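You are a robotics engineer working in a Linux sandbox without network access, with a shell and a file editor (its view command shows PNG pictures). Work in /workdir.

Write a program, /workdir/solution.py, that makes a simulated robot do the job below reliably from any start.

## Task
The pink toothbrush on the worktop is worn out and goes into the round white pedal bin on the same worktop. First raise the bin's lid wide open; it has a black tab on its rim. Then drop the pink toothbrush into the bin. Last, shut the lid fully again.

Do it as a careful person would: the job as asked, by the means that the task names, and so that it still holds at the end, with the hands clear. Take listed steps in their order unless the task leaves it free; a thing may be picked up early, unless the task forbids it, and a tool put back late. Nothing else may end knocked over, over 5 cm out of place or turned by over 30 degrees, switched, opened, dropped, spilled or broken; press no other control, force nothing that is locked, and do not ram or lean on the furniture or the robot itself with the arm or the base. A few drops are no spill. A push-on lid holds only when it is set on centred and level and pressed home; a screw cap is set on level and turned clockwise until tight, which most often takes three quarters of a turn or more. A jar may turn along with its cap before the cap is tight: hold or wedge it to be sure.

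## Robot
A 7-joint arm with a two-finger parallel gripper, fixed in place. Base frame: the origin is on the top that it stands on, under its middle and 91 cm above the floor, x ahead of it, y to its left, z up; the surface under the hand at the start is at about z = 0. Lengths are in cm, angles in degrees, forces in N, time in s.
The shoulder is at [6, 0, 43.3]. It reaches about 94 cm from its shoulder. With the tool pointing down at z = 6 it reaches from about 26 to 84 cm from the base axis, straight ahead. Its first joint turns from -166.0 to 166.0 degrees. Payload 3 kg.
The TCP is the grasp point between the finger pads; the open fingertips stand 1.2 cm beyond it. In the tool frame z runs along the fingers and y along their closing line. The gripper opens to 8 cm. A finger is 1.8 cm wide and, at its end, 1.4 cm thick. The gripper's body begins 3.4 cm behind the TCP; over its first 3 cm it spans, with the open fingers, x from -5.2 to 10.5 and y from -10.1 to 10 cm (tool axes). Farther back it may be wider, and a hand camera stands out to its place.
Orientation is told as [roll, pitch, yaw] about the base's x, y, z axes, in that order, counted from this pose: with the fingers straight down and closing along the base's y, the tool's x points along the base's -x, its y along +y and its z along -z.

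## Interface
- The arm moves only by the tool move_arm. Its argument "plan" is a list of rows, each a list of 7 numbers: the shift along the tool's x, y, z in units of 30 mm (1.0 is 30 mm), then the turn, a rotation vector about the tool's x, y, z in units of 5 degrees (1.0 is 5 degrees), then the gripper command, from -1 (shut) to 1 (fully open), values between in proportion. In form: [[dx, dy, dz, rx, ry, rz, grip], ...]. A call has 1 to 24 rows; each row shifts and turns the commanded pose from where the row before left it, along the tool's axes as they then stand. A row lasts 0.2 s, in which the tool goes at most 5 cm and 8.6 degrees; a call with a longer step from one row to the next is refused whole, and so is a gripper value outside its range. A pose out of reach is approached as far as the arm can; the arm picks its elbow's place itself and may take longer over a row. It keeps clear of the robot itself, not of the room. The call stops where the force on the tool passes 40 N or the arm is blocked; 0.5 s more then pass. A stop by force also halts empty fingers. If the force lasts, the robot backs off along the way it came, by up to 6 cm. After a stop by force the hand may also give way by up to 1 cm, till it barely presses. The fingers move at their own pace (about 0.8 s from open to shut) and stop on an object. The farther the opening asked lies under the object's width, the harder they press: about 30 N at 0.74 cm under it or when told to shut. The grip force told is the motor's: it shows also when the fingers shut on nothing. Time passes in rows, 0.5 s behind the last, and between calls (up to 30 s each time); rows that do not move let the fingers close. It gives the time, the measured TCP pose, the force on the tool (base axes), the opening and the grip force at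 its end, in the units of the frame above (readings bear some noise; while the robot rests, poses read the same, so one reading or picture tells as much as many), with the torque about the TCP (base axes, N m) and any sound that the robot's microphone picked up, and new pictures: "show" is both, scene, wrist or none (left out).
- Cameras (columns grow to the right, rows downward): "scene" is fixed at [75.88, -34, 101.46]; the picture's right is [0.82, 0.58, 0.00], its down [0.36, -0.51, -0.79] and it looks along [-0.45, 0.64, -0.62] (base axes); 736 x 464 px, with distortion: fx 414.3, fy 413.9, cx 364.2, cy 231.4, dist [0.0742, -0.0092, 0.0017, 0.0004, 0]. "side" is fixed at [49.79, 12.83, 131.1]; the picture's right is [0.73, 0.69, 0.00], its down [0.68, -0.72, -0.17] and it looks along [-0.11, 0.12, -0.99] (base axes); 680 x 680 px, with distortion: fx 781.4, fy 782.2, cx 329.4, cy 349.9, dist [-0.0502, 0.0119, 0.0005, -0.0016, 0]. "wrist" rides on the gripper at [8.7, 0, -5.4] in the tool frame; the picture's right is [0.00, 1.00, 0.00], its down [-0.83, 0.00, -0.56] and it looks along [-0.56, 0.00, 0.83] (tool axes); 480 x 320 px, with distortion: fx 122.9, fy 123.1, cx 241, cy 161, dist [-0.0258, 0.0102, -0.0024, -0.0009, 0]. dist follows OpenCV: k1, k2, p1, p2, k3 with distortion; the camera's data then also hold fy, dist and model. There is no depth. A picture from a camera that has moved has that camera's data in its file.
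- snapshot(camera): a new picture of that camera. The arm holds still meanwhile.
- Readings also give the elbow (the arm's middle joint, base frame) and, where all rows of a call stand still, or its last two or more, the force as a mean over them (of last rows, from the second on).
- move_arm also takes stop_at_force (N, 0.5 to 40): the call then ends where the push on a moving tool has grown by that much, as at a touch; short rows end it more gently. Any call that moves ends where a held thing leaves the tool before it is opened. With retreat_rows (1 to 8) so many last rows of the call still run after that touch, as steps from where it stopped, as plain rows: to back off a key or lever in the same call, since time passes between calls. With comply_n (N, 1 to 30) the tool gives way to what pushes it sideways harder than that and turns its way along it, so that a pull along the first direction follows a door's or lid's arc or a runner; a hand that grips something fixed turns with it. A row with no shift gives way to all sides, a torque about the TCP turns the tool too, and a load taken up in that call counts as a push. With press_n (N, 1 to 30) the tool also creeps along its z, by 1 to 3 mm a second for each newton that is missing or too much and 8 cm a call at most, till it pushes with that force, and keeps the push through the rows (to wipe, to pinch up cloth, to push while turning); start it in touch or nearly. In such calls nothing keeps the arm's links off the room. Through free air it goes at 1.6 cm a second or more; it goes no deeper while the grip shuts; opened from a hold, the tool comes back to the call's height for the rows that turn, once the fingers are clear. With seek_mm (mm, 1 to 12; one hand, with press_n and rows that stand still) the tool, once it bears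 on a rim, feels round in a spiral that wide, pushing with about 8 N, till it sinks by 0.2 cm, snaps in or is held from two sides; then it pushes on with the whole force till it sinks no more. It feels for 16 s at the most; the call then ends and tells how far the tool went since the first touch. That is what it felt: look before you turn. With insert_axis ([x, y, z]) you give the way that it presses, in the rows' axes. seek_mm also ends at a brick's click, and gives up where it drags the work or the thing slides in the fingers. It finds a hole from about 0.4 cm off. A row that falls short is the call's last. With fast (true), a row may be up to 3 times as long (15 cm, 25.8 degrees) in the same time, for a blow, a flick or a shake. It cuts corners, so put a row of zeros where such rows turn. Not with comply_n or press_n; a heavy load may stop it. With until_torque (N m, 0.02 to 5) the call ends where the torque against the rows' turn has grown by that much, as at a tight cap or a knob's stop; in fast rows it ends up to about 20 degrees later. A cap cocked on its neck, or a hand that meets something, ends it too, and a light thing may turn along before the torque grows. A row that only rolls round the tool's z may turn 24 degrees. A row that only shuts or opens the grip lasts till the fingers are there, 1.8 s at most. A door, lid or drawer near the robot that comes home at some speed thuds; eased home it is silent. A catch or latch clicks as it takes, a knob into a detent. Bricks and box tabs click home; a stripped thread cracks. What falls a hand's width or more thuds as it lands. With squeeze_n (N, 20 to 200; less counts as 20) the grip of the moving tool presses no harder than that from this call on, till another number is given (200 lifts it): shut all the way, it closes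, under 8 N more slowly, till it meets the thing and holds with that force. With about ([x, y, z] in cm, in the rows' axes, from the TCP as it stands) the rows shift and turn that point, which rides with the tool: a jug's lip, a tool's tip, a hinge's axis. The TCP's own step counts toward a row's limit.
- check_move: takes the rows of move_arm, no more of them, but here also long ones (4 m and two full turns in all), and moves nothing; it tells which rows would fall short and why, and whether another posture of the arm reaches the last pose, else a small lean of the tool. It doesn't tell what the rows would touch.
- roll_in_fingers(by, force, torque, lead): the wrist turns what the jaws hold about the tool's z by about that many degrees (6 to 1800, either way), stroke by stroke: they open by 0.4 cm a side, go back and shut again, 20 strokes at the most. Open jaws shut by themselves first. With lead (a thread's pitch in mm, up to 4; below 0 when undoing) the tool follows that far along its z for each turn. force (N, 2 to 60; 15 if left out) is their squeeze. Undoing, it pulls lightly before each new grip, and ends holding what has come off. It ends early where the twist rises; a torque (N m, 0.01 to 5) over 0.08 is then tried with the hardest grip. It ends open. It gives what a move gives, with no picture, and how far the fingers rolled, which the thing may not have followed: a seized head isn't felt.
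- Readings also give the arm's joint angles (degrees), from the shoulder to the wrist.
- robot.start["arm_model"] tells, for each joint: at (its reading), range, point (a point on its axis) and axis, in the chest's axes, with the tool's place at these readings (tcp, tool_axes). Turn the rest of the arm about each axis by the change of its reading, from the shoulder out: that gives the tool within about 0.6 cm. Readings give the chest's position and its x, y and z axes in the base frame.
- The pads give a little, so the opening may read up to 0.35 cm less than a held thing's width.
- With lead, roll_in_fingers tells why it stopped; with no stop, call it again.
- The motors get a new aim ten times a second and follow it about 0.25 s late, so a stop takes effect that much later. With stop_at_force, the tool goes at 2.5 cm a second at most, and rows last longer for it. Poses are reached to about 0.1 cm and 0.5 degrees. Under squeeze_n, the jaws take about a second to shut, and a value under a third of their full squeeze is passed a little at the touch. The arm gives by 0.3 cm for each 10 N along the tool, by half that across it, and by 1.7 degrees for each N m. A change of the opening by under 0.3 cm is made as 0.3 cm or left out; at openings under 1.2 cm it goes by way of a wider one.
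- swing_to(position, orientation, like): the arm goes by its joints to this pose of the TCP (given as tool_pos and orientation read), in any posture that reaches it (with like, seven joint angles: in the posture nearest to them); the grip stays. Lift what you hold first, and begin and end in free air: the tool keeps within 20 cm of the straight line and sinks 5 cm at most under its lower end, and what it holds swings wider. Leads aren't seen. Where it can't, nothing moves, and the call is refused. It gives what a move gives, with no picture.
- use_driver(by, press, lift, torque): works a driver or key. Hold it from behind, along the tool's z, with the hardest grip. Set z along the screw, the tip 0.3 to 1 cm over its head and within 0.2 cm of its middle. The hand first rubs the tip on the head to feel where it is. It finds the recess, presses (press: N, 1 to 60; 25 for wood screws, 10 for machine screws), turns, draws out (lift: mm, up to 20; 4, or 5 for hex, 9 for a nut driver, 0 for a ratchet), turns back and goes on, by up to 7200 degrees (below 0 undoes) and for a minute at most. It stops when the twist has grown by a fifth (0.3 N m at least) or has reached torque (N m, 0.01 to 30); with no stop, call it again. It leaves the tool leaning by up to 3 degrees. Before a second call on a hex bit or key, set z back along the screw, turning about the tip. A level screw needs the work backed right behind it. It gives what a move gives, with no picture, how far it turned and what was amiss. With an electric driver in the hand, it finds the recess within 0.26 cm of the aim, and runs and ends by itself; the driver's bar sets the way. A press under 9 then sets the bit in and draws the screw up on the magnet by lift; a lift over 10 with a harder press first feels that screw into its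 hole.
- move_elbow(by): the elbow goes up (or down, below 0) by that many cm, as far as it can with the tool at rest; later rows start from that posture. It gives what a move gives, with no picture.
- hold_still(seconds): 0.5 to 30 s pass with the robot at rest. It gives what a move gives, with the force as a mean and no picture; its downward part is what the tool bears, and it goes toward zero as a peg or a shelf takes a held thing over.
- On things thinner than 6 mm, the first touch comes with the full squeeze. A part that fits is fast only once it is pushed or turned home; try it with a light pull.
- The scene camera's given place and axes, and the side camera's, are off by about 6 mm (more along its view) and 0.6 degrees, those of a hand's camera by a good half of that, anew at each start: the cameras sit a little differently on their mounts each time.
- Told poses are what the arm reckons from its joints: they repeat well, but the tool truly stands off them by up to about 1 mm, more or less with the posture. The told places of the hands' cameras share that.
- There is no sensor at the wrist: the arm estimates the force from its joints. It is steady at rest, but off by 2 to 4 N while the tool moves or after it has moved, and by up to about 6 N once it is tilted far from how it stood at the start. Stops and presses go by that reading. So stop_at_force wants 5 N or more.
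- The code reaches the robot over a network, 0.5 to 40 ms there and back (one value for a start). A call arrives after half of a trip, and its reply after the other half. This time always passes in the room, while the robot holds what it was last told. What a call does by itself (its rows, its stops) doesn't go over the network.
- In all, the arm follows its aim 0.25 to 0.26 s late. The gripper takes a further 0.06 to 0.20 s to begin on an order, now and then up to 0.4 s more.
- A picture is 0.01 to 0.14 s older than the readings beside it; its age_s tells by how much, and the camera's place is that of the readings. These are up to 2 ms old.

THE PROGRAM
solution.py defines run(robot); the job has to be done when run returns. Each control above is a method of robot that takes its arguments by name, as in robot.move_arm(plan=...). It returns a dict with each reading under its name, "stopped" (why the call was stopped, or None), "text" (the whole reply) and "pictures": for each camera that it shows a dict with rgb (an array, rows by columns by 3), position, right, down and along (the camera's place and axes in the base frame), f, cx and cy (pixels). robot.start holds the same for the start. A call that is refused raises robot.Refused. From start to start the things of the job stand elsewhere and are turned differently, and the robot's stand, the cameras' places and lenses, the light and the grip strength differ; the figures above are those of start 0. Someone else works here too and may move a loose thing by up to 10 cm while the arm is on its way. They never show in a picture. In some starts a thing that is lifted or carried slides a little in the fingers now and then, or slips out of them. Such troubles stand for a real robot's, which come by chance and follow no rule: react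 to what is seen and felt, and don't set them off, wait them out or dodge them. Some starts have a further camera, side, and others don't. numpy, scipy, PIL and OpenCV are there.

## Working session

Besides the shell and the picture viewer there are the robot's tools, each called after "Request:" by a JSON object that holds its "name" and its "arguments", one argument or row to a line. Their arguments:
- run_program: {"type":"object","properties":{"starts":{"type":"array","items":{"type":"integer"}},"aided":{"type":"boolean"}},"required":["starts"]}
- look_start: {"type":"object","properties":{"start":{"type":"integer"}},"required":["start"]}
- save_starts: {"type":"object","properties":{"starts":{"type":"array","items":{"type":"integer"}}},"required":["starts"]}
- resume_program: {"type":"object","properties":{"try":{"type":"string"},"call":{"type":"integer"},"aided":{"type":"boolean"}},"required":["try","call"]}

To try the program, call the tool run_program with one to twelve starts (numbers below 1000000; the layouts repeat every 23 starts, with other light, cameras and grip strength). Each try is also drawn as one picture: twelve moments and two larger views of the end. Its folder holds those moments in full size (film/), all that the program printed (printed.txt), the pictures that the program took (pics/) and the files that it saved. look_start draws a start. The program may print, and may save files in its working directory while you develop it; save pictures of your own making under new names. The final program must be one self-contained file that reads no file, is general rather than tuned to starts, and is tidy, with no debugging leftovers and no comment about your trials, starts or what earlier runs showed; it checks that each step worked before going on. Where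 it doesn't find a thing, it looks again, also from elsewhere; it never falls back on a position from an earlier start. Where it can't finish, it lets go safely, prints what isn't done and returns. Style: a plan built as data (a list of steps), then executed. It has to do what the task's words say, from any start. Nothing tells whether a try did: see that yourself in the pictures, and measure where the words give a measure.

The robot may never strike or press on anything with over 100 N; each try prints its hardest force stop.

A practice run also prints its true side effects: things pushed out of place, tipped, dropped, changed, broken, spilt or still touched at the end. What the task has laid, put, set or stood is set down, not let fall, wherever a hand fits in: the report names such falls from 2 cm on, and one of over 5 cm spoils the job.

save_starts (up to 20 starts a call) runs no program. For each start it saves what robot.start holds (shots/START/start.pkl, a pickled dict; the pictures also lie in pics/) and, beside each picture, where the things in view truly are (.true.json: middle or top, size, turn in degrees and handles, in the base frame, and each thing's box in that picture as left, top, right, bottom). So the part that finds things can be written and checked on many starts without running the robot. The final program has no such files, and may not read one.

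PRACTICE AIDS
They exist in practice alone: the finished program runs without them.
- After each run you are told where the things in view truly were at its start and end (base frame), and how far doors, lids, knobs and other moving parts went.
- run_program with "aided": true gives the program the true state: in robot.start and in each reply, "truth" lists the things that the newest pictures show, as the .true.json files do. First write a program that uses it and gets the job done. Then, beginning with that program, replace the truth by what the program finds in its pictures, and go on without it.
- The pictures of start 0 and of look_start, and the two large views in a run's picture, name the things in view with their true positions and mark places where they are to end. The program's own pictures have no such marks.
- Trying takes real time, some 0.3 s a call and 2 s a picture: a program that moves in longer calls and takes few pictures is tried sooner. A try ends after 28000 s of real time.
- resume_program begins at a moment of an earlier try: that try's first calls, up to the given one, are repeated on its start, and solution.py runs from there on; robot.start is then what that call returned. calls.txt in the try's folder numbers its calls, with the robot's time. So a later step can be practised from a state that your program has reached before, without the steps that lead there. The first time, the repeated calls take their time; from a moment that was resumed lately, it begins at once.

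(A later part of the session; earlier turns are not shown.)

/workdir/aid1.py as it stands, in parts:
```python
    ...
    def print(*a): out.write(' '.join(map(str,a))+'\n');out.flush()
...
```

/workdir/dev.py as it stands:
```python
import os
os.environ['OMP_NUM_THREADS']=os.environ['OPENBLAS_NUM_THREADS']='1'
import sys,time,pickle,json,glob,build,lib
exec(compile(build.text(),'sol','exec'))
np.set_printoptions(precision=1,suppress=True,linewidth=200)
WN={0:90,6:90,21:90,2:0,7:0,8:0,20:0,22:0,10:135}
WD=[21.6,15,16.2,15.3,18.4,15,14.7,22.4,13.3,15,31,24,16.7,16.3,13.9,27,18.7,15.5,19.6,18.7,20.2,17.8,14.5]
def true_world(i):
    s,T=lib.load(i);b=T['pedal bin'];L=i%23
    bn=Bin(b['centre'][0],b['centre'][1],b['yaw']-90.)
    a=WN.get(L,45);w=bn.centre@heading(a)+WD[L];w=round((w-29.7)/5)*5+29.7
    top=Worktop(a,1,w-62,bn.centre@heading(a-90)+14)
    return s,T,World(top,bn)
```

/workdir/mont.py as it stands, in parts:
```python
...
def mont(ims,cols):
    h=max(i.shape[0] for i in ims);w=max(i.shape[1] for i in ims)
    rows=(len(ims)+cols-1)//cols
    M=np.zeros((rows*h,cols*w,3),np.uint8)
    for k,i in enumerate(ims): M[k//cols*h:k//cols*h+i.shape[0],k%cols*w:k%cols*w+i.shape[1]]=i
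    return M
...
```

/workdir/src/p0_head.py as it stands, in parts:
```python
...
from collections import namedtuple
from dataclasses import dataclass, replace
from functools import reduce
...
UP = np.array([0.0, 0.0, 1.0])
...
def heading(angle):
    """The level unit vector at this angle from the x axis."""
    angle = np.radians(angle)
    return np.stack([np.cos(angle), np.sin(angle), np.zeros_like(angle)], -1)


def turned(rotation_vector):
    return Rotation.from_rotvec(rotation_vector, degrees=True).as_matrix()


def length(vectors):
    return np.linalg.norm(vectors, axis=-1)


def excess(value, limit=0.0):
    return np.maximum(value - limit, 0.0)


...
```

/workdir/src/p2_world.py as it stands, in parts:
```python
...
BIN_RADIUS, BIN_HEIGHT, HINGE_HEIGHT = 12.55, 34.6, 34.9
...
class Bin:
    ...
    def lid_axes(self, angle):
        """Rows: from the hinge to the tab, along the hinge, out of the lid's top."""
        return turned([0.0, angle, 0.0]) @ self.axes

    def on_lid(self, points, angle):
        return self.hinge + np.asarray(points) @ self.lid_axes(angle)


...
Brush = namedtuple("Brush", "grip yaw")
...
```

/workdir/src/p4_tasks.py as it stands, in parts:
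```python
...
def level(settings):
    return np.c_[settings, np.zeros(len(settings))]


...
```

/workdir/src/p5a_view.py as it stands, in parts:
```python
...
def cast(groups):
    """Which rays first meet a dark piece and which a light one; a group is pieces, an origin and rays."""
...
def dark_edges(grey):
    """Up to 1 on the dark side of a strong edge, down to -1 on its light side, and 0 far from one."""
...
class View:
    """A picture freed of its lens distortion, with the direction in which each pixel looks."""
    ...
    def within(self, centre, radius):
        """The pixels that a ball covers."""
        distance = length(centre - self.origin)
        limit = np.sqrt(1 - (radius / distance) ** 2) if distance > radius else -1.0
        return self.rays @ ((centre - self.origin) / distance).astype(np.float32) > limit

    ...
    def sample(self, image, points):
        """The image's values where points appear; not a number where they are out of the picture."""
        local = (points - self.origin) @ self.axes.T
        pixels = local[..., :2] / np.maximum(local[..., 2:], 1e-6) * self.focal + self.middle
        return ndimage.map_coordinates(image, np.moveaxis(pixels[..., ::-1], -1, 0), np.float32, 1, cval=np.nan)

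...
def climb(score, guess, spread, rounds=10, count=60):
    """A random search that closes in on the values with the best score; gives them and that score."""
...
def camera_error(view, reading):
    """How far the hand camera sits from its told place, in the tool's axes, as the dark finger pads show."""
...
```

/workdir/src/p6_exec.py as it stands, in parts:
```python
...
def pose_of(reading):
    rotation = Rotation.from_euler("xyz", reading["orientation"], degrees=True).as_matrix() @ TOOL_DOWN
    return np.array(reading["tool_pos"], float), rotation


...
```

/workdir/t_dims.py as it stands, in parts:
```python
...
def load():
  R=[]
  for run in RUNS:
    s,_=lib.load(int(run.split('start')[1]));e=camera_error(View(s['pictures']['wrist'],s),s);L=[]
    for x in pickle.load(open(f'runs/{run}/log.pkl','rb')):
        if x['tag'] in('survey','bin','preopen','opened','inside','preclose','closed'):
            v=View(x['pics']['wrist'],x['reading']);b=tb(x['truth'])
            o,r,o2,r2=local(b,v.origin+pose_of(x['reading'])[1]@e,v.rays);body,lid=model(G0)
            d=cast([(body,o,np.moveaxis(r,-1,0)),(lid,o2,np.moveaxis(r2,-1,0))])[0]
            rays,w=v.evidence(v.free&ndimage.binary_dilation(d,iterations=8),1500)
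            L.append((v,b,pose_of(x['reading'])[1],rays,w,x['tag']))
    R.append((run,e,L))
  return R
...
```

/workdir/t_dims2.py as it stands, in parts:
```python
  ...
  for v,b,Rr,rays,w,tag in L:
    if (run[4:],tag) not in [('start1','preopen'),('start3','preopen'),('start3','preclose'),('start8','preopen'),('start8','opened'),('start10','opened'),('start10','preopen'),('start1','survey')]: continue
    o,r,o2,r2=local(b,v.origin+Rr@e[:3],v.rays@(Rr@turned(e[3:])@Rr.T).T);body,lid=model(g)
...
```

View /tmp/a.png

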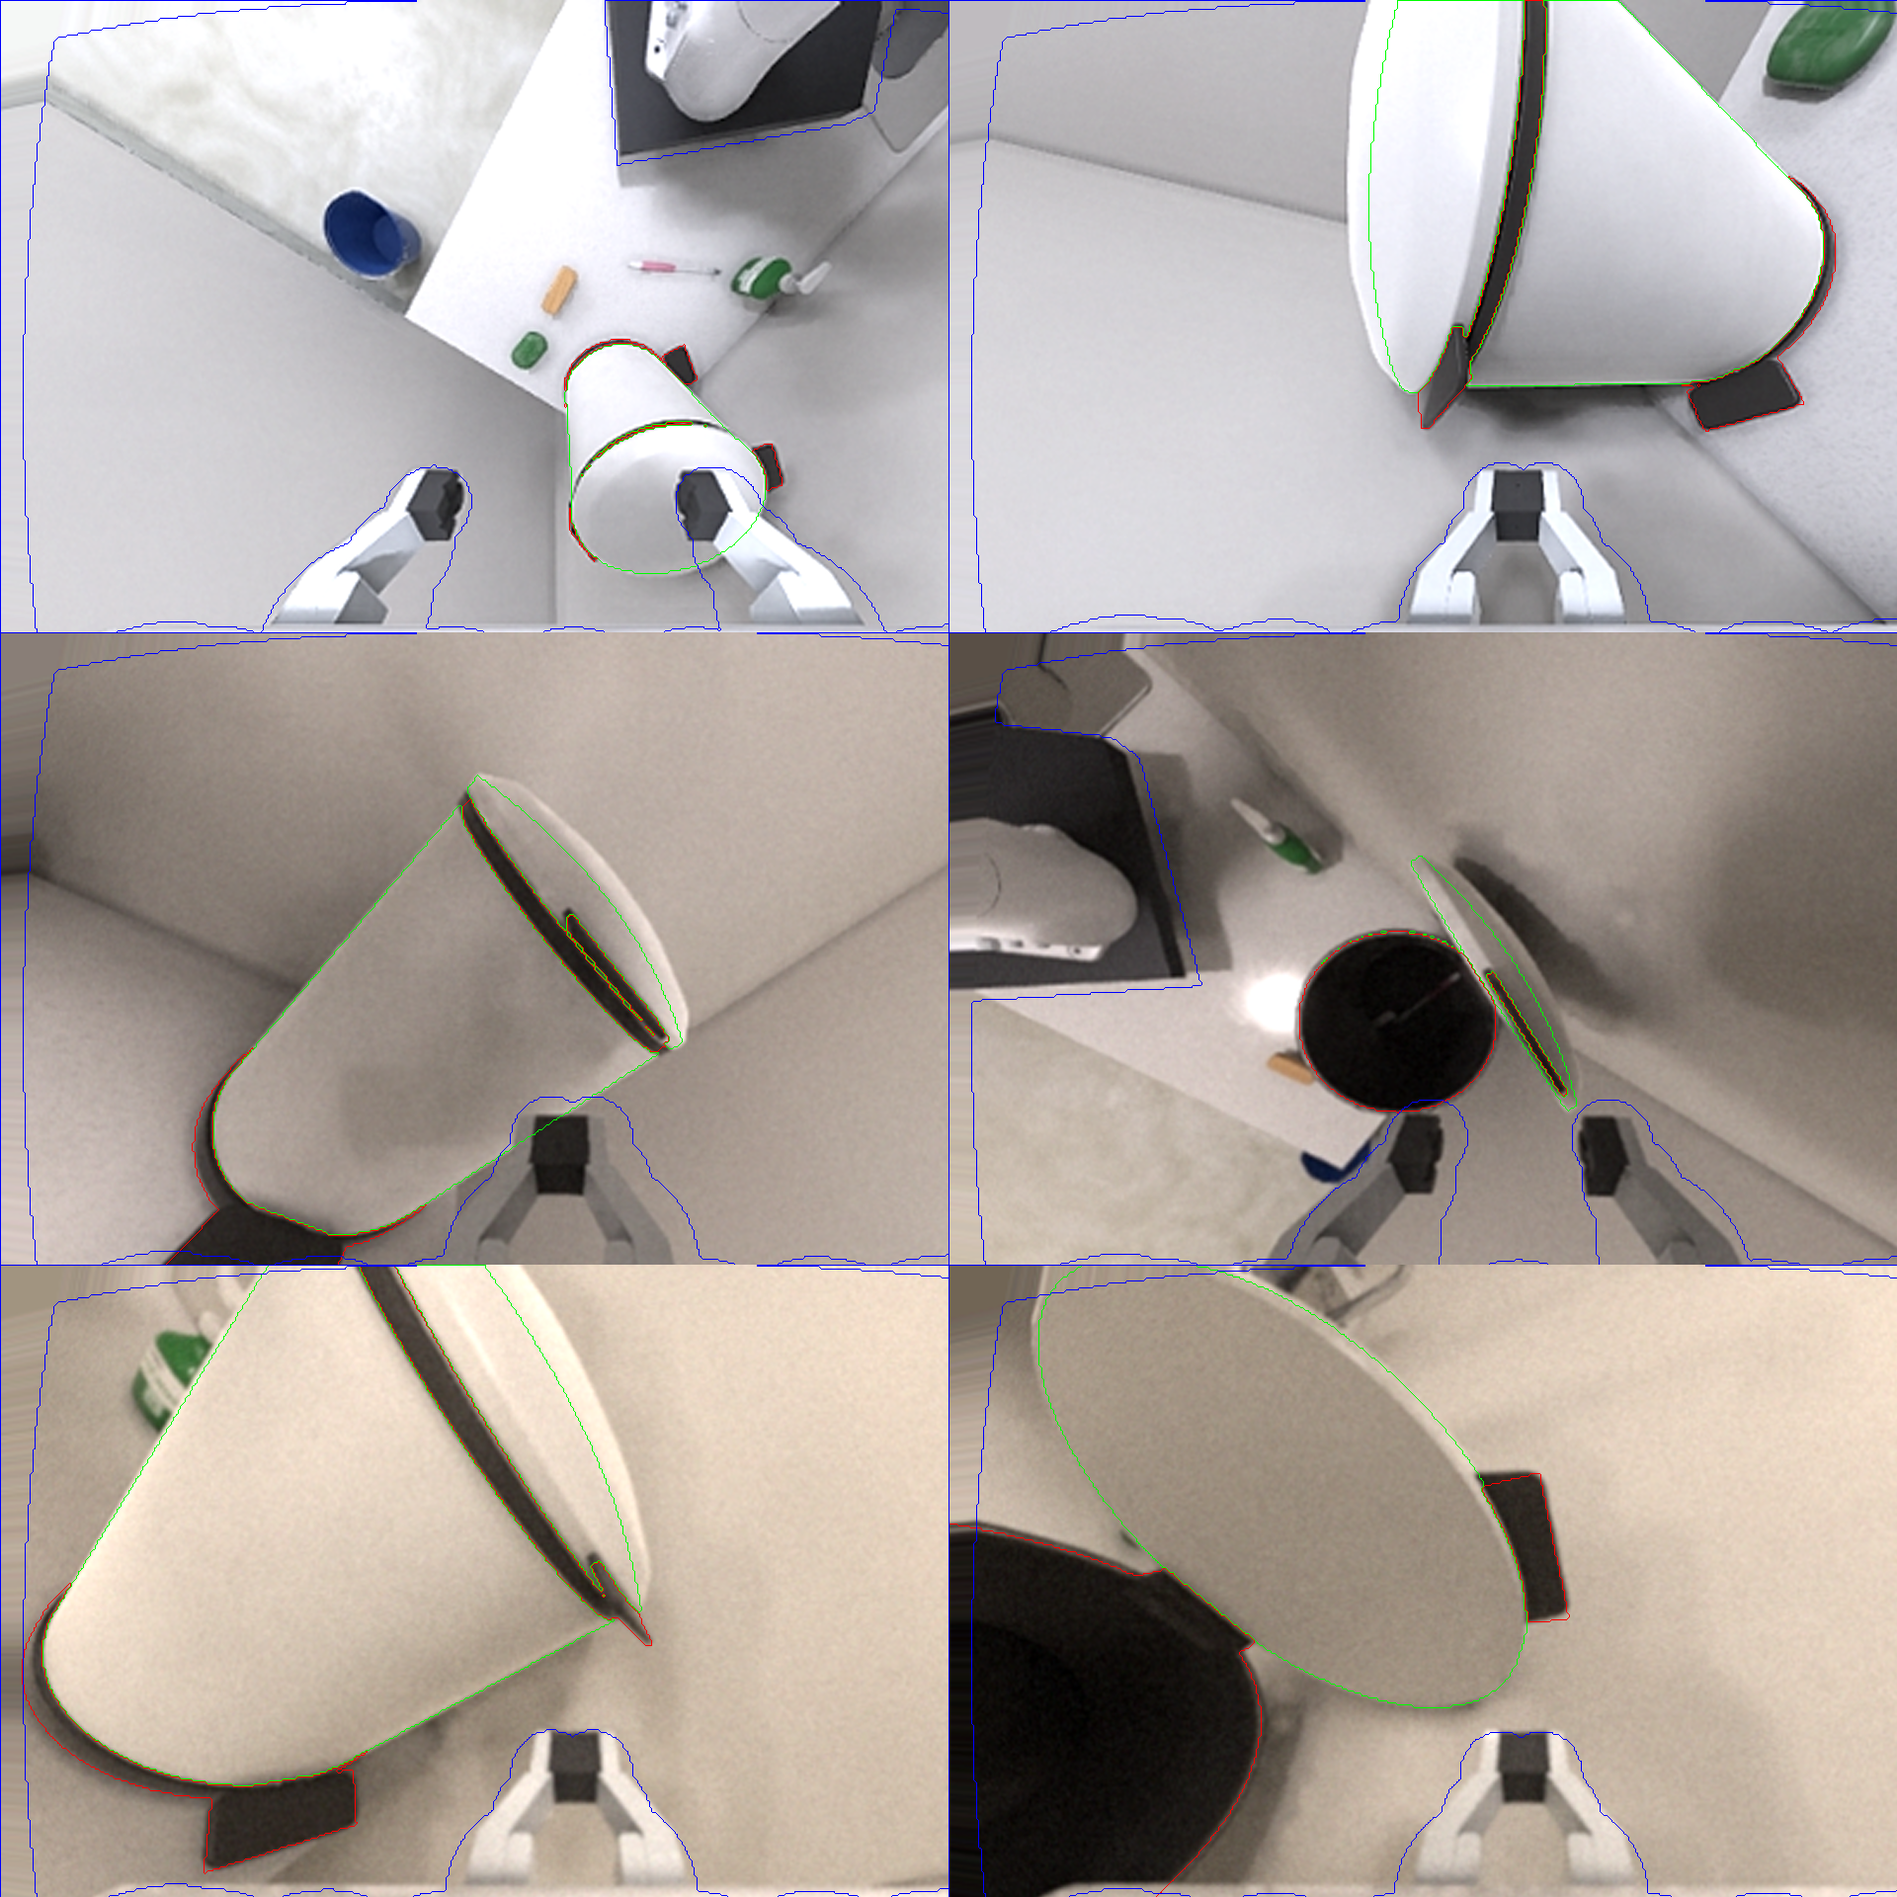

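```bash
cd /workdir; cat > src/p5b_bin.py <<'E'


# ---------------------------------------------------------------- finding the bin

FOOT_RING, TOP_RING = Piece(True, None, None, (0.0, 2.5), 12.5), Piece(True, None, None, (33.65, 34.55), 12.15)
BODY_PIECES = (FOOT_RING, Piece(False, None, None, (2.5, 33.65), 12.15), TOP_RING,
               Piece(True, (12.3, 17.4), (-4.6, 4.6), (3.55, 4.0)),
               Piece(True, (-12.6, -11.3), (-3.45, 3.45), (31.9, 35.75)))
LID_PIECES = (Piece(False, None, None, (-0.15, 0.9), 12.45), Piece(False, None, None, (0.9, 3.9), 14.2, 51.7),
              Piece(True, (11.0, 14.3), (-3.55, 3.55), (0.2, 0.65)))


def cast_at_bins(bins, origin, rays):
    """Which rays meet dark and which light parts of each bin, given as rows of x, y, yaw and lid angle."""
    body = turned(bins[:, 2:3] * UP)
    lid = body @ turned(bins[:, 3:] * [0, -1, 0])
    foot = level(bins[:, :2])
    lid_middle = foot + body @ [-BIN_RADIUS, 0, HINGE_HEIGHT] + BIN_RADIUS * lid[..., 0]
    return cast([(pieces, np.einsum("bi,bij->jb", origin - middle, axes)[..., None],
                  axes.astype(np.float32).transpose(2, 0, 1) @ rays.T)
                 for pieces, middle, axes in ((BODY_PIECES, foot, body), (LID_PIECES, lid_middle, lid))])


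def bin_outline(view, bin_):
    """The pixels of a view that show the bin's dark parts, and those that show its light ones."""
    masks = cast_at_bins(np.array([astuple(bin_)]), view.origin, view.rays.reshape(-1, 3))
    return [mask.reshape(view.grey.shape) for mask in masks]


def likeness(views, bin_):
    """The share of the dark edges that such a bin would show which the views do show."""
    found = expected = 0.0
    for view in views:
        edges = dark_edges(np.where(bin_outline(view, bin_)[0], 50, 160).astype(np.float32))
        edges = excess(edges) * view.free
        found, expected = found + (edges * view.edges).sum(), expected + (edges ** 2).sum()
    return found / (expected + 20)


def bin_score(views, bin_):
    """A function that tells how well bins near this one match the views."""
    lid_middle = bin_.on_lid([BIN_RADIUS, 0, 0], bin_.lid)
    balls = [(bin_.centre + 2 * UP, 21), (bin_.centre + 34 * UP, 18), (lid_middle, 19)]
    evidence = [view.evidence(view.free & np.any([view.within(*ball) for ball in balls], 0), 2500) for view in views]
    return lambda bins: sum(cast_at_bins(bins, view.origin, rays)[0] @ weights
                            for view, (rays, weights) in zip(views, evidence))


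def fit_bin(views, guess, spread):
    """The bin that matches the views best, within about `spread` (x, y, yaw, lid angle) of a guess."""
    score, start, spread = bin_score(views, guess), np.array(astuple(guess)), np.array(spread, float)

    def plausible(bins):
        return score(bins) - 3 * (((bins - start) / (spread + 1e-9)) ** 2).sum(1)

    return Bin(*max((climb(plausible, start, spread, 12) for _ in range(2)), key=lambda found: found[1])[0])


def with_best_yaw(views, bin_):
    """The bin fitted anew from every direction in which its tab might point."""
    tries = [replace(bin_, yaw=yaw) for yaw in np.arange(0.0, 360.0, 4.0)]
    yaw = tries[bin_score(views, bin_)(np.array([astuple(b) for b in tries])).argmax()].yaw
    fits = [fit_bin(views, replace(bin_, yaw=yaw + turn), (0.8, 0.8, 5, 0)) for turn in (0, 180)]
    return fits[bin_score(views, fits[0])(np.array([astuple(b) for b in fits])).argmax()]


def find_bin(views):
    """The shut bin, found by the thin dark rings round its foot and its top; None if there is none."""
    centres = level(np.mgrid[-85:86, -85:86].reshape(2, -1).T)
    centres = centres[(length(centres) > 25) & (length(centres) < 85)]
    support = np.zeros(len(centres))
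    for view in views:
        lines = cv2.morphologyEx(np.log(view.grey + 8), cv2.MORPH_BLACKHAT, np.ones((9, 9)))
        lines = cv2.dilate(np.clip(lines - 0.1, 0, 0.4) * view.free, np.ones((3, 3)))
        facing = np.degrees(np.arctan2(*(view.origin - centres).T[1::-1]))
        arc = heading(facing[:, None] + np.linspace(-70, 70, 15))
        rings = [np.nan_to_num(view.sample(lines, centres[:, None] + ring.radius * arc + np.mean(ring.z) * UP)).mean(1)
                 for ring in (FOOT_RING, TOP_RING)]
        support += np.sqrt((rings[0] + 0.02) * (rings[1] + 0.02))
    found = []
    for _ in range(3):
        centre = centres[support.argmax()]
        support[length(centres - centre) < 6] = 0
        found.append(with_best_yaw(views, Bin(*centre[:2], 0.0)))
        if likeness(views, found[-1]) > 0.5:
            break
    best = max(found, key=lambda bin_: likeness(views, bin_))
    return best if likeness(views, best) > 0.25 else None
E
sed -i 's/from dataclasses import dataclass, replace/from dataclasses import astuple, dataclass, replace/' src/p0_head.py
cat >> dev.py <<'E'
def tb(T):
    b=T['pedal bin'];return Bin(b['centre'][0],b['centre'][1],b['yaw']-90.,T['pedal bin lid']['now'])
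def berr(b,t):
    d=np.array(astuple(b))-astuple(t);d[2]=(d[2]+180)%360-180;return d
def tbrush(T):
    t=T['toothbrush'];h=np.array(t['handles'][0]);d=np.array(t['centre'])-h;return Brush(h,np.degrees(np.arctan2(d[1],d[0])))
def hand_view(pic,reading,e):
    return View(dict(pic,position=pic['position']+pose_of(reading)[1]@e),reading)
def start_views(s,cams=('wrist','scene')):
    e=camera_error(View(s['pictures']['wrist'],s),s)
    return [hand_view(s['pictures'][c],s,e) if c=='wrist' else View(s['pictures'][c],s) for c in cams],e
RUNS=[f'012_start{i}' for i in (1,2,3,5,6,8,13,17,20,22)]+[f'015_start{i}' for i in (9,10,13,14,20)]+['011_start19']
E
cat > t_bin.py <<'E'
from dev import *
D=[]
for i in range(int(sys.argv[1]),int(sys.argv[2])):
    s,T=lib.load(i);t=time.time();V,e=start_views(s);b=find_bin(V)
    if b is None: print(i,'NONE',likeness(V,tb(T)));continue
    d=berr(b,tb(T));lk=likeness(V,b);D.append([*d,lk,time.time()-t])
    if length(d[:2])>1.2 or abs(d[2])>6 or lk<.45: print(i,d,'%.2f %.2f'%(lk,likeness(V,tb(T))),flush=True)
np.set_printoptions(precision=2);print(np.median(np.abs(D),0),np.max(np.abs(D),0))
E
python t_bin.py 0 50 & python t_bin.py 50 100 > /tmp/o2; wait; cat /tmp/o2
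```

```text
1 [-1.9 -1.4 -1.1  0. ] 0.68 -0.08
2 [-1.2  0.5 -0.6  0. ] 0.60 -0.04
6 [-0.7  1.   2.9  0. ] 0.59 -0.10
10 [-1.4  1.2  0.1  0. ] 0.63 -0.04
14 [0.1 1.9 0.1 0. ] 0.59 -0.35
15 [-0.7 -1.1 -0.4  0. ] 0.71 -0.18
16 [0.  1.2 0.1 0. ] 0.55 -0.10
17 [ 1.7  0.3 -0.2  0. ] 0.68 -0.00
18 [ 1.  -1.3 -0.6  0. ] 0.61 0.15
23 [-1.7  0.   0.9  0. ] 0.48 -0.05
25 [ -1.    0.8 -66.    0. ] 0.45 0.16
27 [-1.1 -1.8  0.7  0. ] 0.58 -0.27
30 [1.1 1.4 0.2 0. ] 0.70 -0.16
32 [-1.3 -1.   0.1  0. ] 0.54 -0.07
35 [-1.6 -0.3  0.4  0. ] 0.50 -0.03
36 [ 1.3 -0.6 -0.3  0. ] 0.62 0.07
40 [-0.3  1.2  1.6  0. ] 0.53 0.38
41 [0.2 2.7 0.2 0. ] 0.54 -0.24
44 [-0.3 -1.3  0.6  0. ] 0.77 -0.21
45 [-1.2 -1.1  0.1  0. ] 0.67 -0.05
46 [-1.1  1.3  0.8  0. ] 0.64 -0.15
[0.69 0.51 0.46 0.   0.7  0.97] [ 1.93  2.71 66.    0.    0.86  2.35]
51 [4.2 0.8 0.  0. ] 0.49 -0.26
52 [ 0.2  1.3 -1.   0. ] 0.57 0.07
54 [ 1.2 -1.2  1.   0. ] 0.73 -0.08
56 [-2.1  0.6 -0.5  0. ] 0.60 -0.28
62 [1.  1.1 0.4 0. ] 0.61 -0.18
67 [-0.8  1.5  0.6  0. ] 0.69 -0.28
71 [ 1.4  1.2 -0.2  0. ] 0.51 -0.30
73 [-1.5 -2.  -1.   0. ] 0.59 -0.06
77 [ 0.4  1.4 -0.3  0. ] 0.55 -0.13
83 [1.4 0.7 2.7 0. ] 0.68 0.14
91 [-0.1 -1.2 -1.2  0. ] 0.61 -0.09
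94 [ 1.6 -0.4 -1.2  0. ] 0.62 -0.24
95 [ 0.7 -2.3  0.1  0. ] 0.65 0.14
97 [ 2.7  0.5 -1.2  0. ] 0.54 -0.44
98 [ 3.5  2.  -0.3  0. ] 0.58 0.07
[0.45 0.56 0.53 0.   0.73 0.96] [4.21 2.28 2.65 0.   0.88 2.25]
```

```bash
cd /workdir; python - <<'E'
p='/workdir/src/p5b_bin.py';s=open(p).read()
a=s.index('def bin_score');b=s.index('def fit_bin')
s=s[:a]+'''def bin_score(views, bin_):
    """A function that tells how well bins near this one match the views, their cameras shifted or not."""
    lid_middle = bin_.on_lid([BIN_RADIUS, 0, 0], bin_.lid)
    balls = [(bin_.centre + 2 * UP, 21), (bin_.centre + 34 * UP, 18), (lid_middle, 19)]
    evidence = [view.evidence(view.free & np.any([view.within(*ball) for ball in balls], 0), 2500) for view in views]
    return lambda bins, shifts=0.0: sum(cast_at_bins(bins, view.origin + shifts, rays)[0] @ weights
                                        for view, (rays, weights) in zip(views, evidence))


def fixed_camera_error(view, bin_):
    """The shift that brings a fixed camera's view in line with where the hand camera found the bin."""
    score, known = bin_score([view], bin_), np.array([astuple(bin_)])
    return climb(lambda shifts: score(known, shifts) - 0.7 * (shifts ** 2).sum(1), np.zeros(3), [1.6] * 3, 14, 150)[0]


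'''+s[b:]
open(p,'w').write(s)
E
cat > t_bin2.py <<'E'
from dev import *
np.set_printoptions(precision=2)
for run in RUNS[int(sys.argv[1])::2]:
    s,T=lib.load(int(run.split('start')[1]));V,e=start_views(s);L=pickle.load(open(f'runs/{run}/log.pkl','rb'))
    H={x['tag']:(hand_view(x['pics']['wrist'],x['reading'],e),tb(x['truth'])) for x in L if x['tag'] in('survey','preopen','opened','inside','preclose','closed')}
    f=lambda b,t,vs:' '.join('%.1f'%x for x in berr(b,t))+' (%.2f)'%likeness(vs,b)
    hv=[V[0],H['survey'][0]];b=find_bin(hv);out=f'{run[4:]}: sv {f(b,tb(T),hv)}'
    sh=fixed_camera_error(V[1],b);V[1].origin+=sh;out+=' sc%.2f'%likeness(V[1:],b)
    if 'preopen' in H:
        v,t=H['preopen'];b=fit_bin(hv+[v],b,(.6,.6,3,0));out+=f' | pre {f(b,t,[v])}'
    if 'opened' in H:
        v,t=H['opened'];b=fit_bin([v],replace(b,lid=88),(1.5,1.5,4,3));out+=f' | op {f(b,t,[v])}'
    if 'inside' in H:
        v2,t=H['inside'];b=fit_bin([v,v2],b,(1,1,3,2));out+=f' | in {f(b,t,[v2])}'
    if 'preclose' in H:
        v3,t=H['preclose'];b=fit_bin([v,v2,v3],b,(1,1,3,2));out+=f' | pc {f(b,t,[v3])}'
    if 'closed' in H:
        v,t=H['closed'];b=fit_bin([v],replace(b,lid=0),(1,1,3,2));out+=f' | cl {f(b,t,[v])}'
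    print(out,flush=True)
E
python t_bin2.py 0 & python t_bin2.py 1 > /tmp/o2; wait; cat /tmp/o2
```

```text
start1: sv -0.1 -0.2 -0.7 0.0 (0.83) sc0.76 | pre -0.0 -0.1 -1.0 0.0 (0.80) | op 0.6 0.2 -1.9 0.3 (0.76)
start3: sv -0.0 -0.0 -1.1 0.0 (0.81) sc0.79 | pre 0.2 0.2 -0.5 0.0 (0.68) | op 0.0 0.2 0.3 1.3 (0.82) | in -0.0 0.3 0.1 1.3 (0.51) | pc 0.0 0.2 0.1 -0.1 (0.71) | cl 0.2 -0.1 -0.8 0.1 (0.85)
start6: sv -0.3 -0.2 0.3 0.0 (0.75) sc0.70 | pre -0.2 -0.2 -0.4 0.0 (0.67) | op -0.0 0.1 -1.5 0.6 (0.65) | in 0.2 -0.3 0.2 -0.5 (0.46)
start13: sv -0.4 -0.4 -1.1 0.0 (0.77) sc0.75 | pre -0.4 -0.2 -1.1 0.0 (0.81) | op -0.0 0.0 0.7 0.3 (0.76)
start20: sv -0.1 -0.2 -0.1 0.0 (0.85) sc0.76 | pre 0.1 0.1 -0.2 0.0 (0.73) | op 0.1 0.1 1.0 -1.3 (0.82)
start9: sv 0.1 -0.2 -0.2 0.0 (0.76) sc0.80 | pre -0.1 0.1 -0.3 0.0 (0.71) | op -0.5 0.8 -3.5 0.6 (0.74) | in -0.0 0.0 0.0 0.3 (0.37) | pc 0.0 0.0 0.5 0.1 (0.75) | cl -0.0 0.4 -0.2 0.2 (0.65)
start13: sv -0.5 -0.4 -1.1 0.0 (0.74) sc0.75 | pre -0.3 -0.1 -0.9 0.0 (0.79) | op -0.0 0.0 0.1 0.2 (0.82) | in -0.1 -0.0 0.8 0.2 (0.40) | pc -0.1 0.1 -0.5 0.1 (0.74) | cl -0.2 0.0 -0.7 0.2 (0.76)
start20: sv -0.0 -0.3 -0.3 0.0 (0.84) sc0.74 | pre 0.1 0.2 1.1 0.0 (0.80) | op 0.2 -0.5 2.0 -0.7 (0.79) | in 0.4 0.0 -0.8 -0.8 (0.69) | pc 0.4 0.1 0.1 -0.5 (0.68) | cl 0.3 0.1 -0.2 0.2 (0.65)
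start2: sv 0.2 -0.1 -2.5 0.0 (0.72) sc0.68 | pre 0.2 0.0 -1.2 0.0 (0.65) | op -0.2 -0.9 -1.8 -1.3 (0.90) | in -0.3 -0.5 -0.3 -1.1 (0.74) | pc 0.0 -0.1 -0.9 -0.0 (0.71) | cl -0.0 0.1 -0.6 0.7 (0.79)
start5: sv -0.1 0.1 89.8 0.0 (0.44) sc0.32 | pre -0.1 0.0 89.5 0.0 (0.45) | op -0.3 0.2 84.3 -9.7 (0.28) | in -0.5 0.1 86.4 -10.2 (0.45) | pc -0.5 0.1 85.8 -10.2 (0.15) | cl 0.1 -0.1 80.1 8.1 (0.81)
start8: sv -0.1 0.1 0.6 0.0 (0.63) sc0.85 | pre 0.1 0.0 -0.3 0.0 (0.68) | op -0.6 0.2 -2.6 0.2 (0.83) | in -0.3 0.2 -0.6 -0.2 (0.35) | pc -0.4 0.2 -0.9 -0.3 (0.41) | cl -0.2 0.0 0.3 -0.1 (0.80)
start17: sv -0.3 -0.2 0.9 0.0 (0.72) sc0.79 | pre -0.3 -0.0 -0.1 0.0 (0.72) | op -0.5 -0.5 0.7 0.2 (0.78)
start22: sv -0.1 -0.1 0.5 0.0 (0.83) sc0.79 | pre -0.1 -0.1 -0.2 0.0 (0.77) | op 0.1 -0.5 1.7 0.3 (0.74) | in -0.1 0.1 -0.9 0.8 (0.47) | pc -0.1 0.1 -0.3 0.1 (0.84) | cl -0.7 -0.2 -2.2 -0.3 (0.83)
start10: sv -0.4 0.3 0.5 0.0 (0.79) sc0.73 | pre -0.1 0.1 0.5 0.0 (0.91) | op -0.6 -0.1 3.8 0.1 (0.73)
start14: sv -0.2 0.1 0.3 0.0 (0.79) sc0.76 | pre -0.2 0.1 -0.4 0.0 (0.85) | op 0.2 0.2 -0.1 0.0 (0.86) | in 0.2 0.2 -0.5 0.1 (0.49) | pc -0.1 -0.1 1.3 -0.0 (0.62) | cl -0.1 -0.2 -1.2 1.0 (0.80)
start19: sv -0.1 -0.2 0.9 0.0 (0.80) sc0.71 | pre 0.0 0.2 2.1 0.0 (0.84) | op -0.3 -0.5 2.4 0.7 (0.92) | in 0.2 -0.4 1.9 -0.3 (0.42) | pc -0.2 -0.4 1.3 0.2 (0.52) | cl -0.0 0.2 1.1 -0.3 (0.80)
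```

```bash
cd /workdir; cat >> dev.py <<'E'
def overlay(v,b=None,z=2,gain=1.2):
    im=cv2.resize(np.clip(v.rgb[:,:,::-1]*gain,0,255).astype(np.uint8),None,fx=z,fy=z,interpolation=cv2.INTER_CUBIC)
    if b is not None:
        for d,c in zip(bin_outline(v,b)[::-1],((0,255,0),(0,0,255))):
            cv2.drawContours(im,cv2.findContours((cv2.resize(d.astype(np.float32),None,fx=z,fy=z)>.5).astype(np.uint8),1,1)[0],-1,c,1)
    return im
def logs(run):
    s,T=lib.load(int(run.split('start')[1]));V,e=start_views(s);L=pickle.load(open(f'runs/{run}/log.pkl','rb'))
    return s,T,V,[(x['tag'],hand_view(x['pics']['wrist'],x['reading'],e),x['truth'],x) for x in L if 'wrist' in x['pics']]
E
cat > /tmp/c.py <<'E'
import sys;sys.path.insert(0,'/workdir')
from dev import *
ims=[]
s,T,V,L=logs('012_start5');ims+=[overlay(V[0],tb(T),4)[200:800,500:1140],overlay(L[0][1],tb(T),4)[300:900,600:1240],overlay(V[1],tb(T),2)[300:900,600:1240]]
for r in ('012_start8','015_start9','015_start13','012_start3','015_start14','012_start22'):
    s,T,V,L=logs(r);x=[l for l in L if l[0]=='inside'][0];ims.append(overlay(x[1],tb(x[2]),4,2.5)[180:780,640:1280])
cv2.imwrite('/tmp/a.png',lib.mont(ims,3))
E
python /tmp/c.py
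```

```text
(no output)
```

View /tmp/a.png

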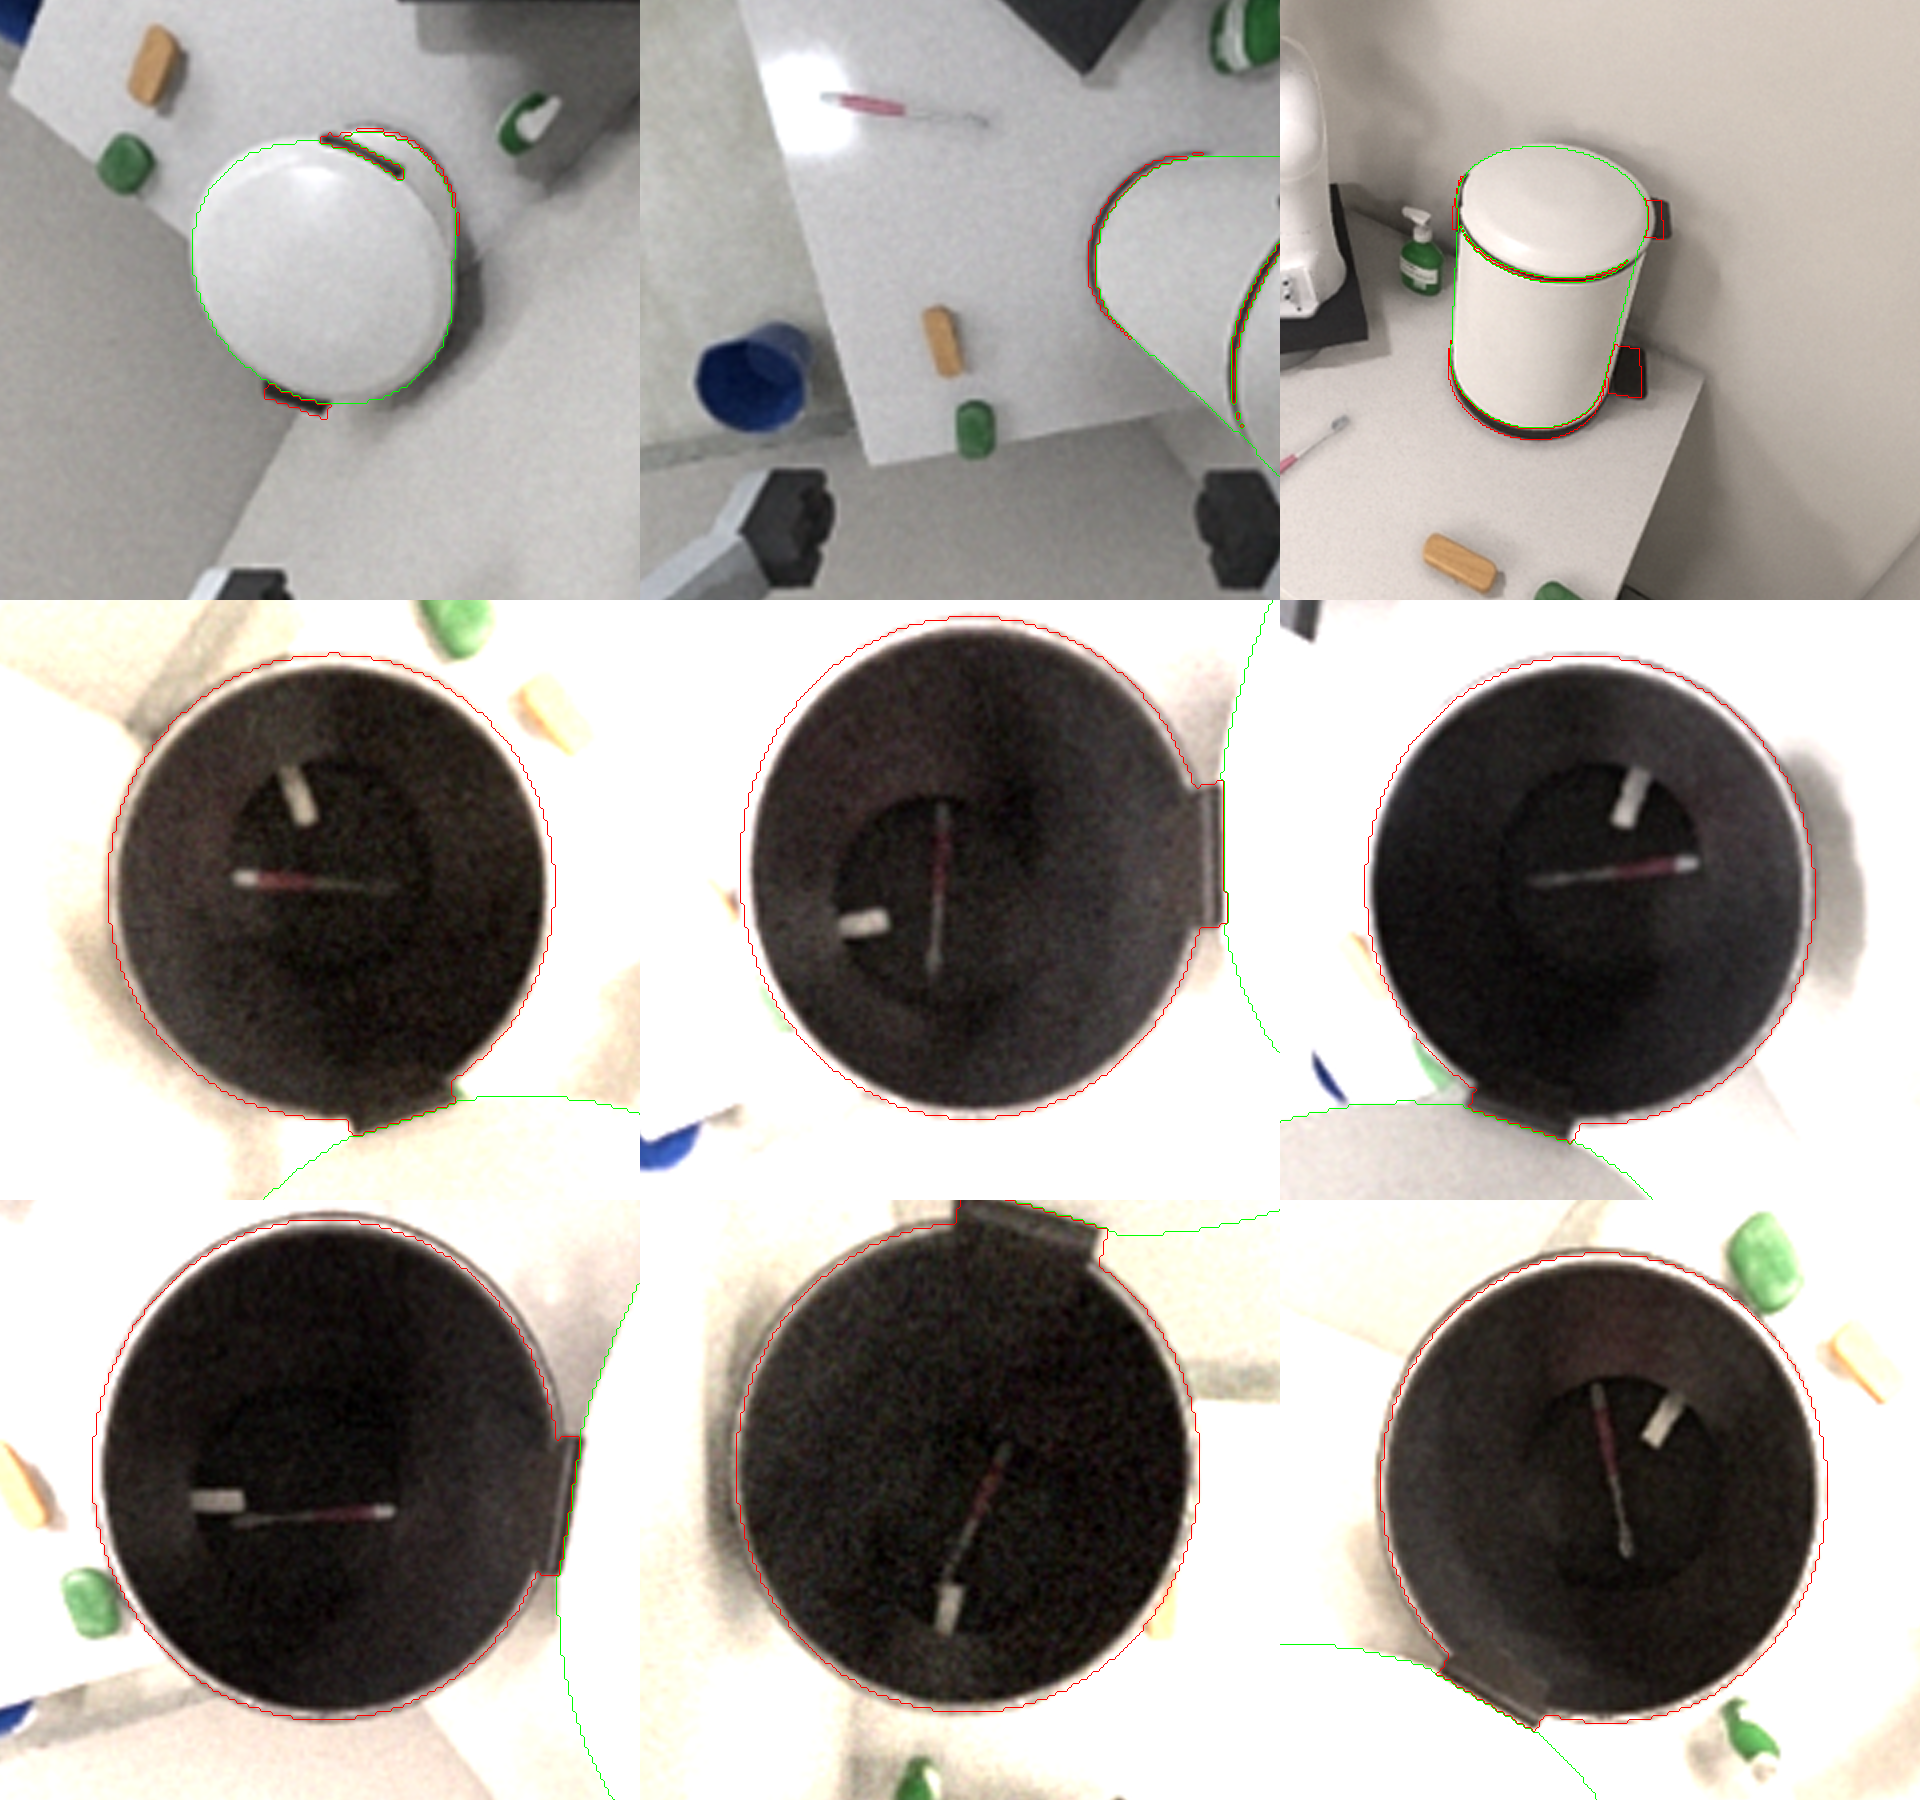

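```bash
cd /workdir; cat > /tmp/c.py <<'E'
import sys;sys.path.insert(0,'/workdir')
from dev import *
import dev
np.set_printoptions(precision=2)
g,E=pickle.load(open('/tmp/dims.pkl','rb'))
S=[]
for run,e in zip(RUNS,E):
    for x in pickle.load(open(f'runs/{run}/log.pkl','rb')):
        if x['tag'] in('survey','bin','preopen','opened','inside','preclose','closed'):
            R=pose_of(x['reading'])[1];c=x['pics']['wrist'];M=R@turned(e[3:])@R.T
            v=hand_view(dict(c,**{k:M@c[k] for k in('right','down','along')}),x['reading'],e[:3]);b=tb(x['truth'])
            rays,w=v.evidence(v.free&ndimage.binary_dilation(bin_outline(v,b)[0],iterations=8),1500);A=b.lid_axes(b.lid)
            S.append(np.c_[np.tile((v.origin-b.centre)@b.axes.T,(len(w),1)),rays@b.axes.T,np.tile((v.origin-b.hinge)@A.T-[BIN_RADIUS,0,0],(len(w),1)),rays@A.T,w])
S=np.ascontiguousarray(np.concatenate(S).T,np.float32)
D=dict(footR=12.5,footZ=2.5,bodyR=12.15,ringR=12.2,ringZ0=33.65,ringZ1=34.4,rimR=12.0,rimZ=34.5,mouthR=11.6,pedX1=17.4,pedY=4.6,pedZ0=3.55,pedZ1=4,hinX0=-12.6,hinX1=-11.3,hinY=3.45,hinZ0=31.9,hinZ1=35.75,lidR=12.45,lidZ0=-.15,lidZ1=.9,tabX1=14.3,tabY=3.55,tabZ0=.2,tabZ1=.65,domeR=14.2)
def sc(D):
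    globals().update(D)
    body=[Piece(True,None,None,(0,footZ),footR),Piece(False,None,None,(footZ,ringZ0),bodyR),Piece(True,None,None,(ringZ0,ringZ1),ringR),Piece(False,None,None,(ringZ0+.1,rimZ),rimR),Piece(True,None,None,(ringZ0+.1,rimZ+.02),mouthR),
      Piece(True,(12,pedX1),(-pedY,pedY),(pedZ0,pedZ1)),Piece(True,(hinX0,hinX1),(-hinY,hinY),(hinZ0,hinZ1))]
    lid=[Piece(False,None,None,(lidZ0,lidZ1),lidR),Piece(False,None,None,(lidZ1,3.9),domeR,domeR**2/3.9),Piece(True,(11,tabX1),(-tabY,tabY),(tabZ0,tabZ1))]
    return cast([(body,S[0:3],S[3:6]),(lid,S[6:9],S[9:12])])[0]@S[12]
print(sc(D))
for st in(.4,.2,.2,.1):
    for k in D:
        xs=np.linspace(-st,st,9).tolist();ss=[sc({**D,k:D[k]+x})-abs(x)*20 for x in xs];D[k]=round(D[k]+xs[np.argmax(ss)],3)
print(D,sc(D))
E
python /tmp/c.py
```

```text
95635.75
{'footR': 12.525, 'footZ': 2.55, 'bodyR': 12.2, 'ringR': 12.225, 'ringZ0': 33.7, 'ringZ1': 34.625, 'rimR': 12.2, 'rimZ': 34.725, 'mouthR': 11.8, 'pedX1': 17.425, 'pedY': 4.65, 'pedZ0': 3.625, 'pedZ1': 3.65, 'hinX0': -12.575, 'hinX1': -10.95, 'hinY': 3.45, 'hinZ0': 31.9, 'hinZ1': 35.725, 'lidR': 12.425, 'lidZ0': -0.15, 'lidZ1': 0.875, 'tabX1': 14.3, 'tabY': 3.55, 'tabZ0': 0.225, 'tabZ1': 0.625, 'domeR': 14.1} 107116.22
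```

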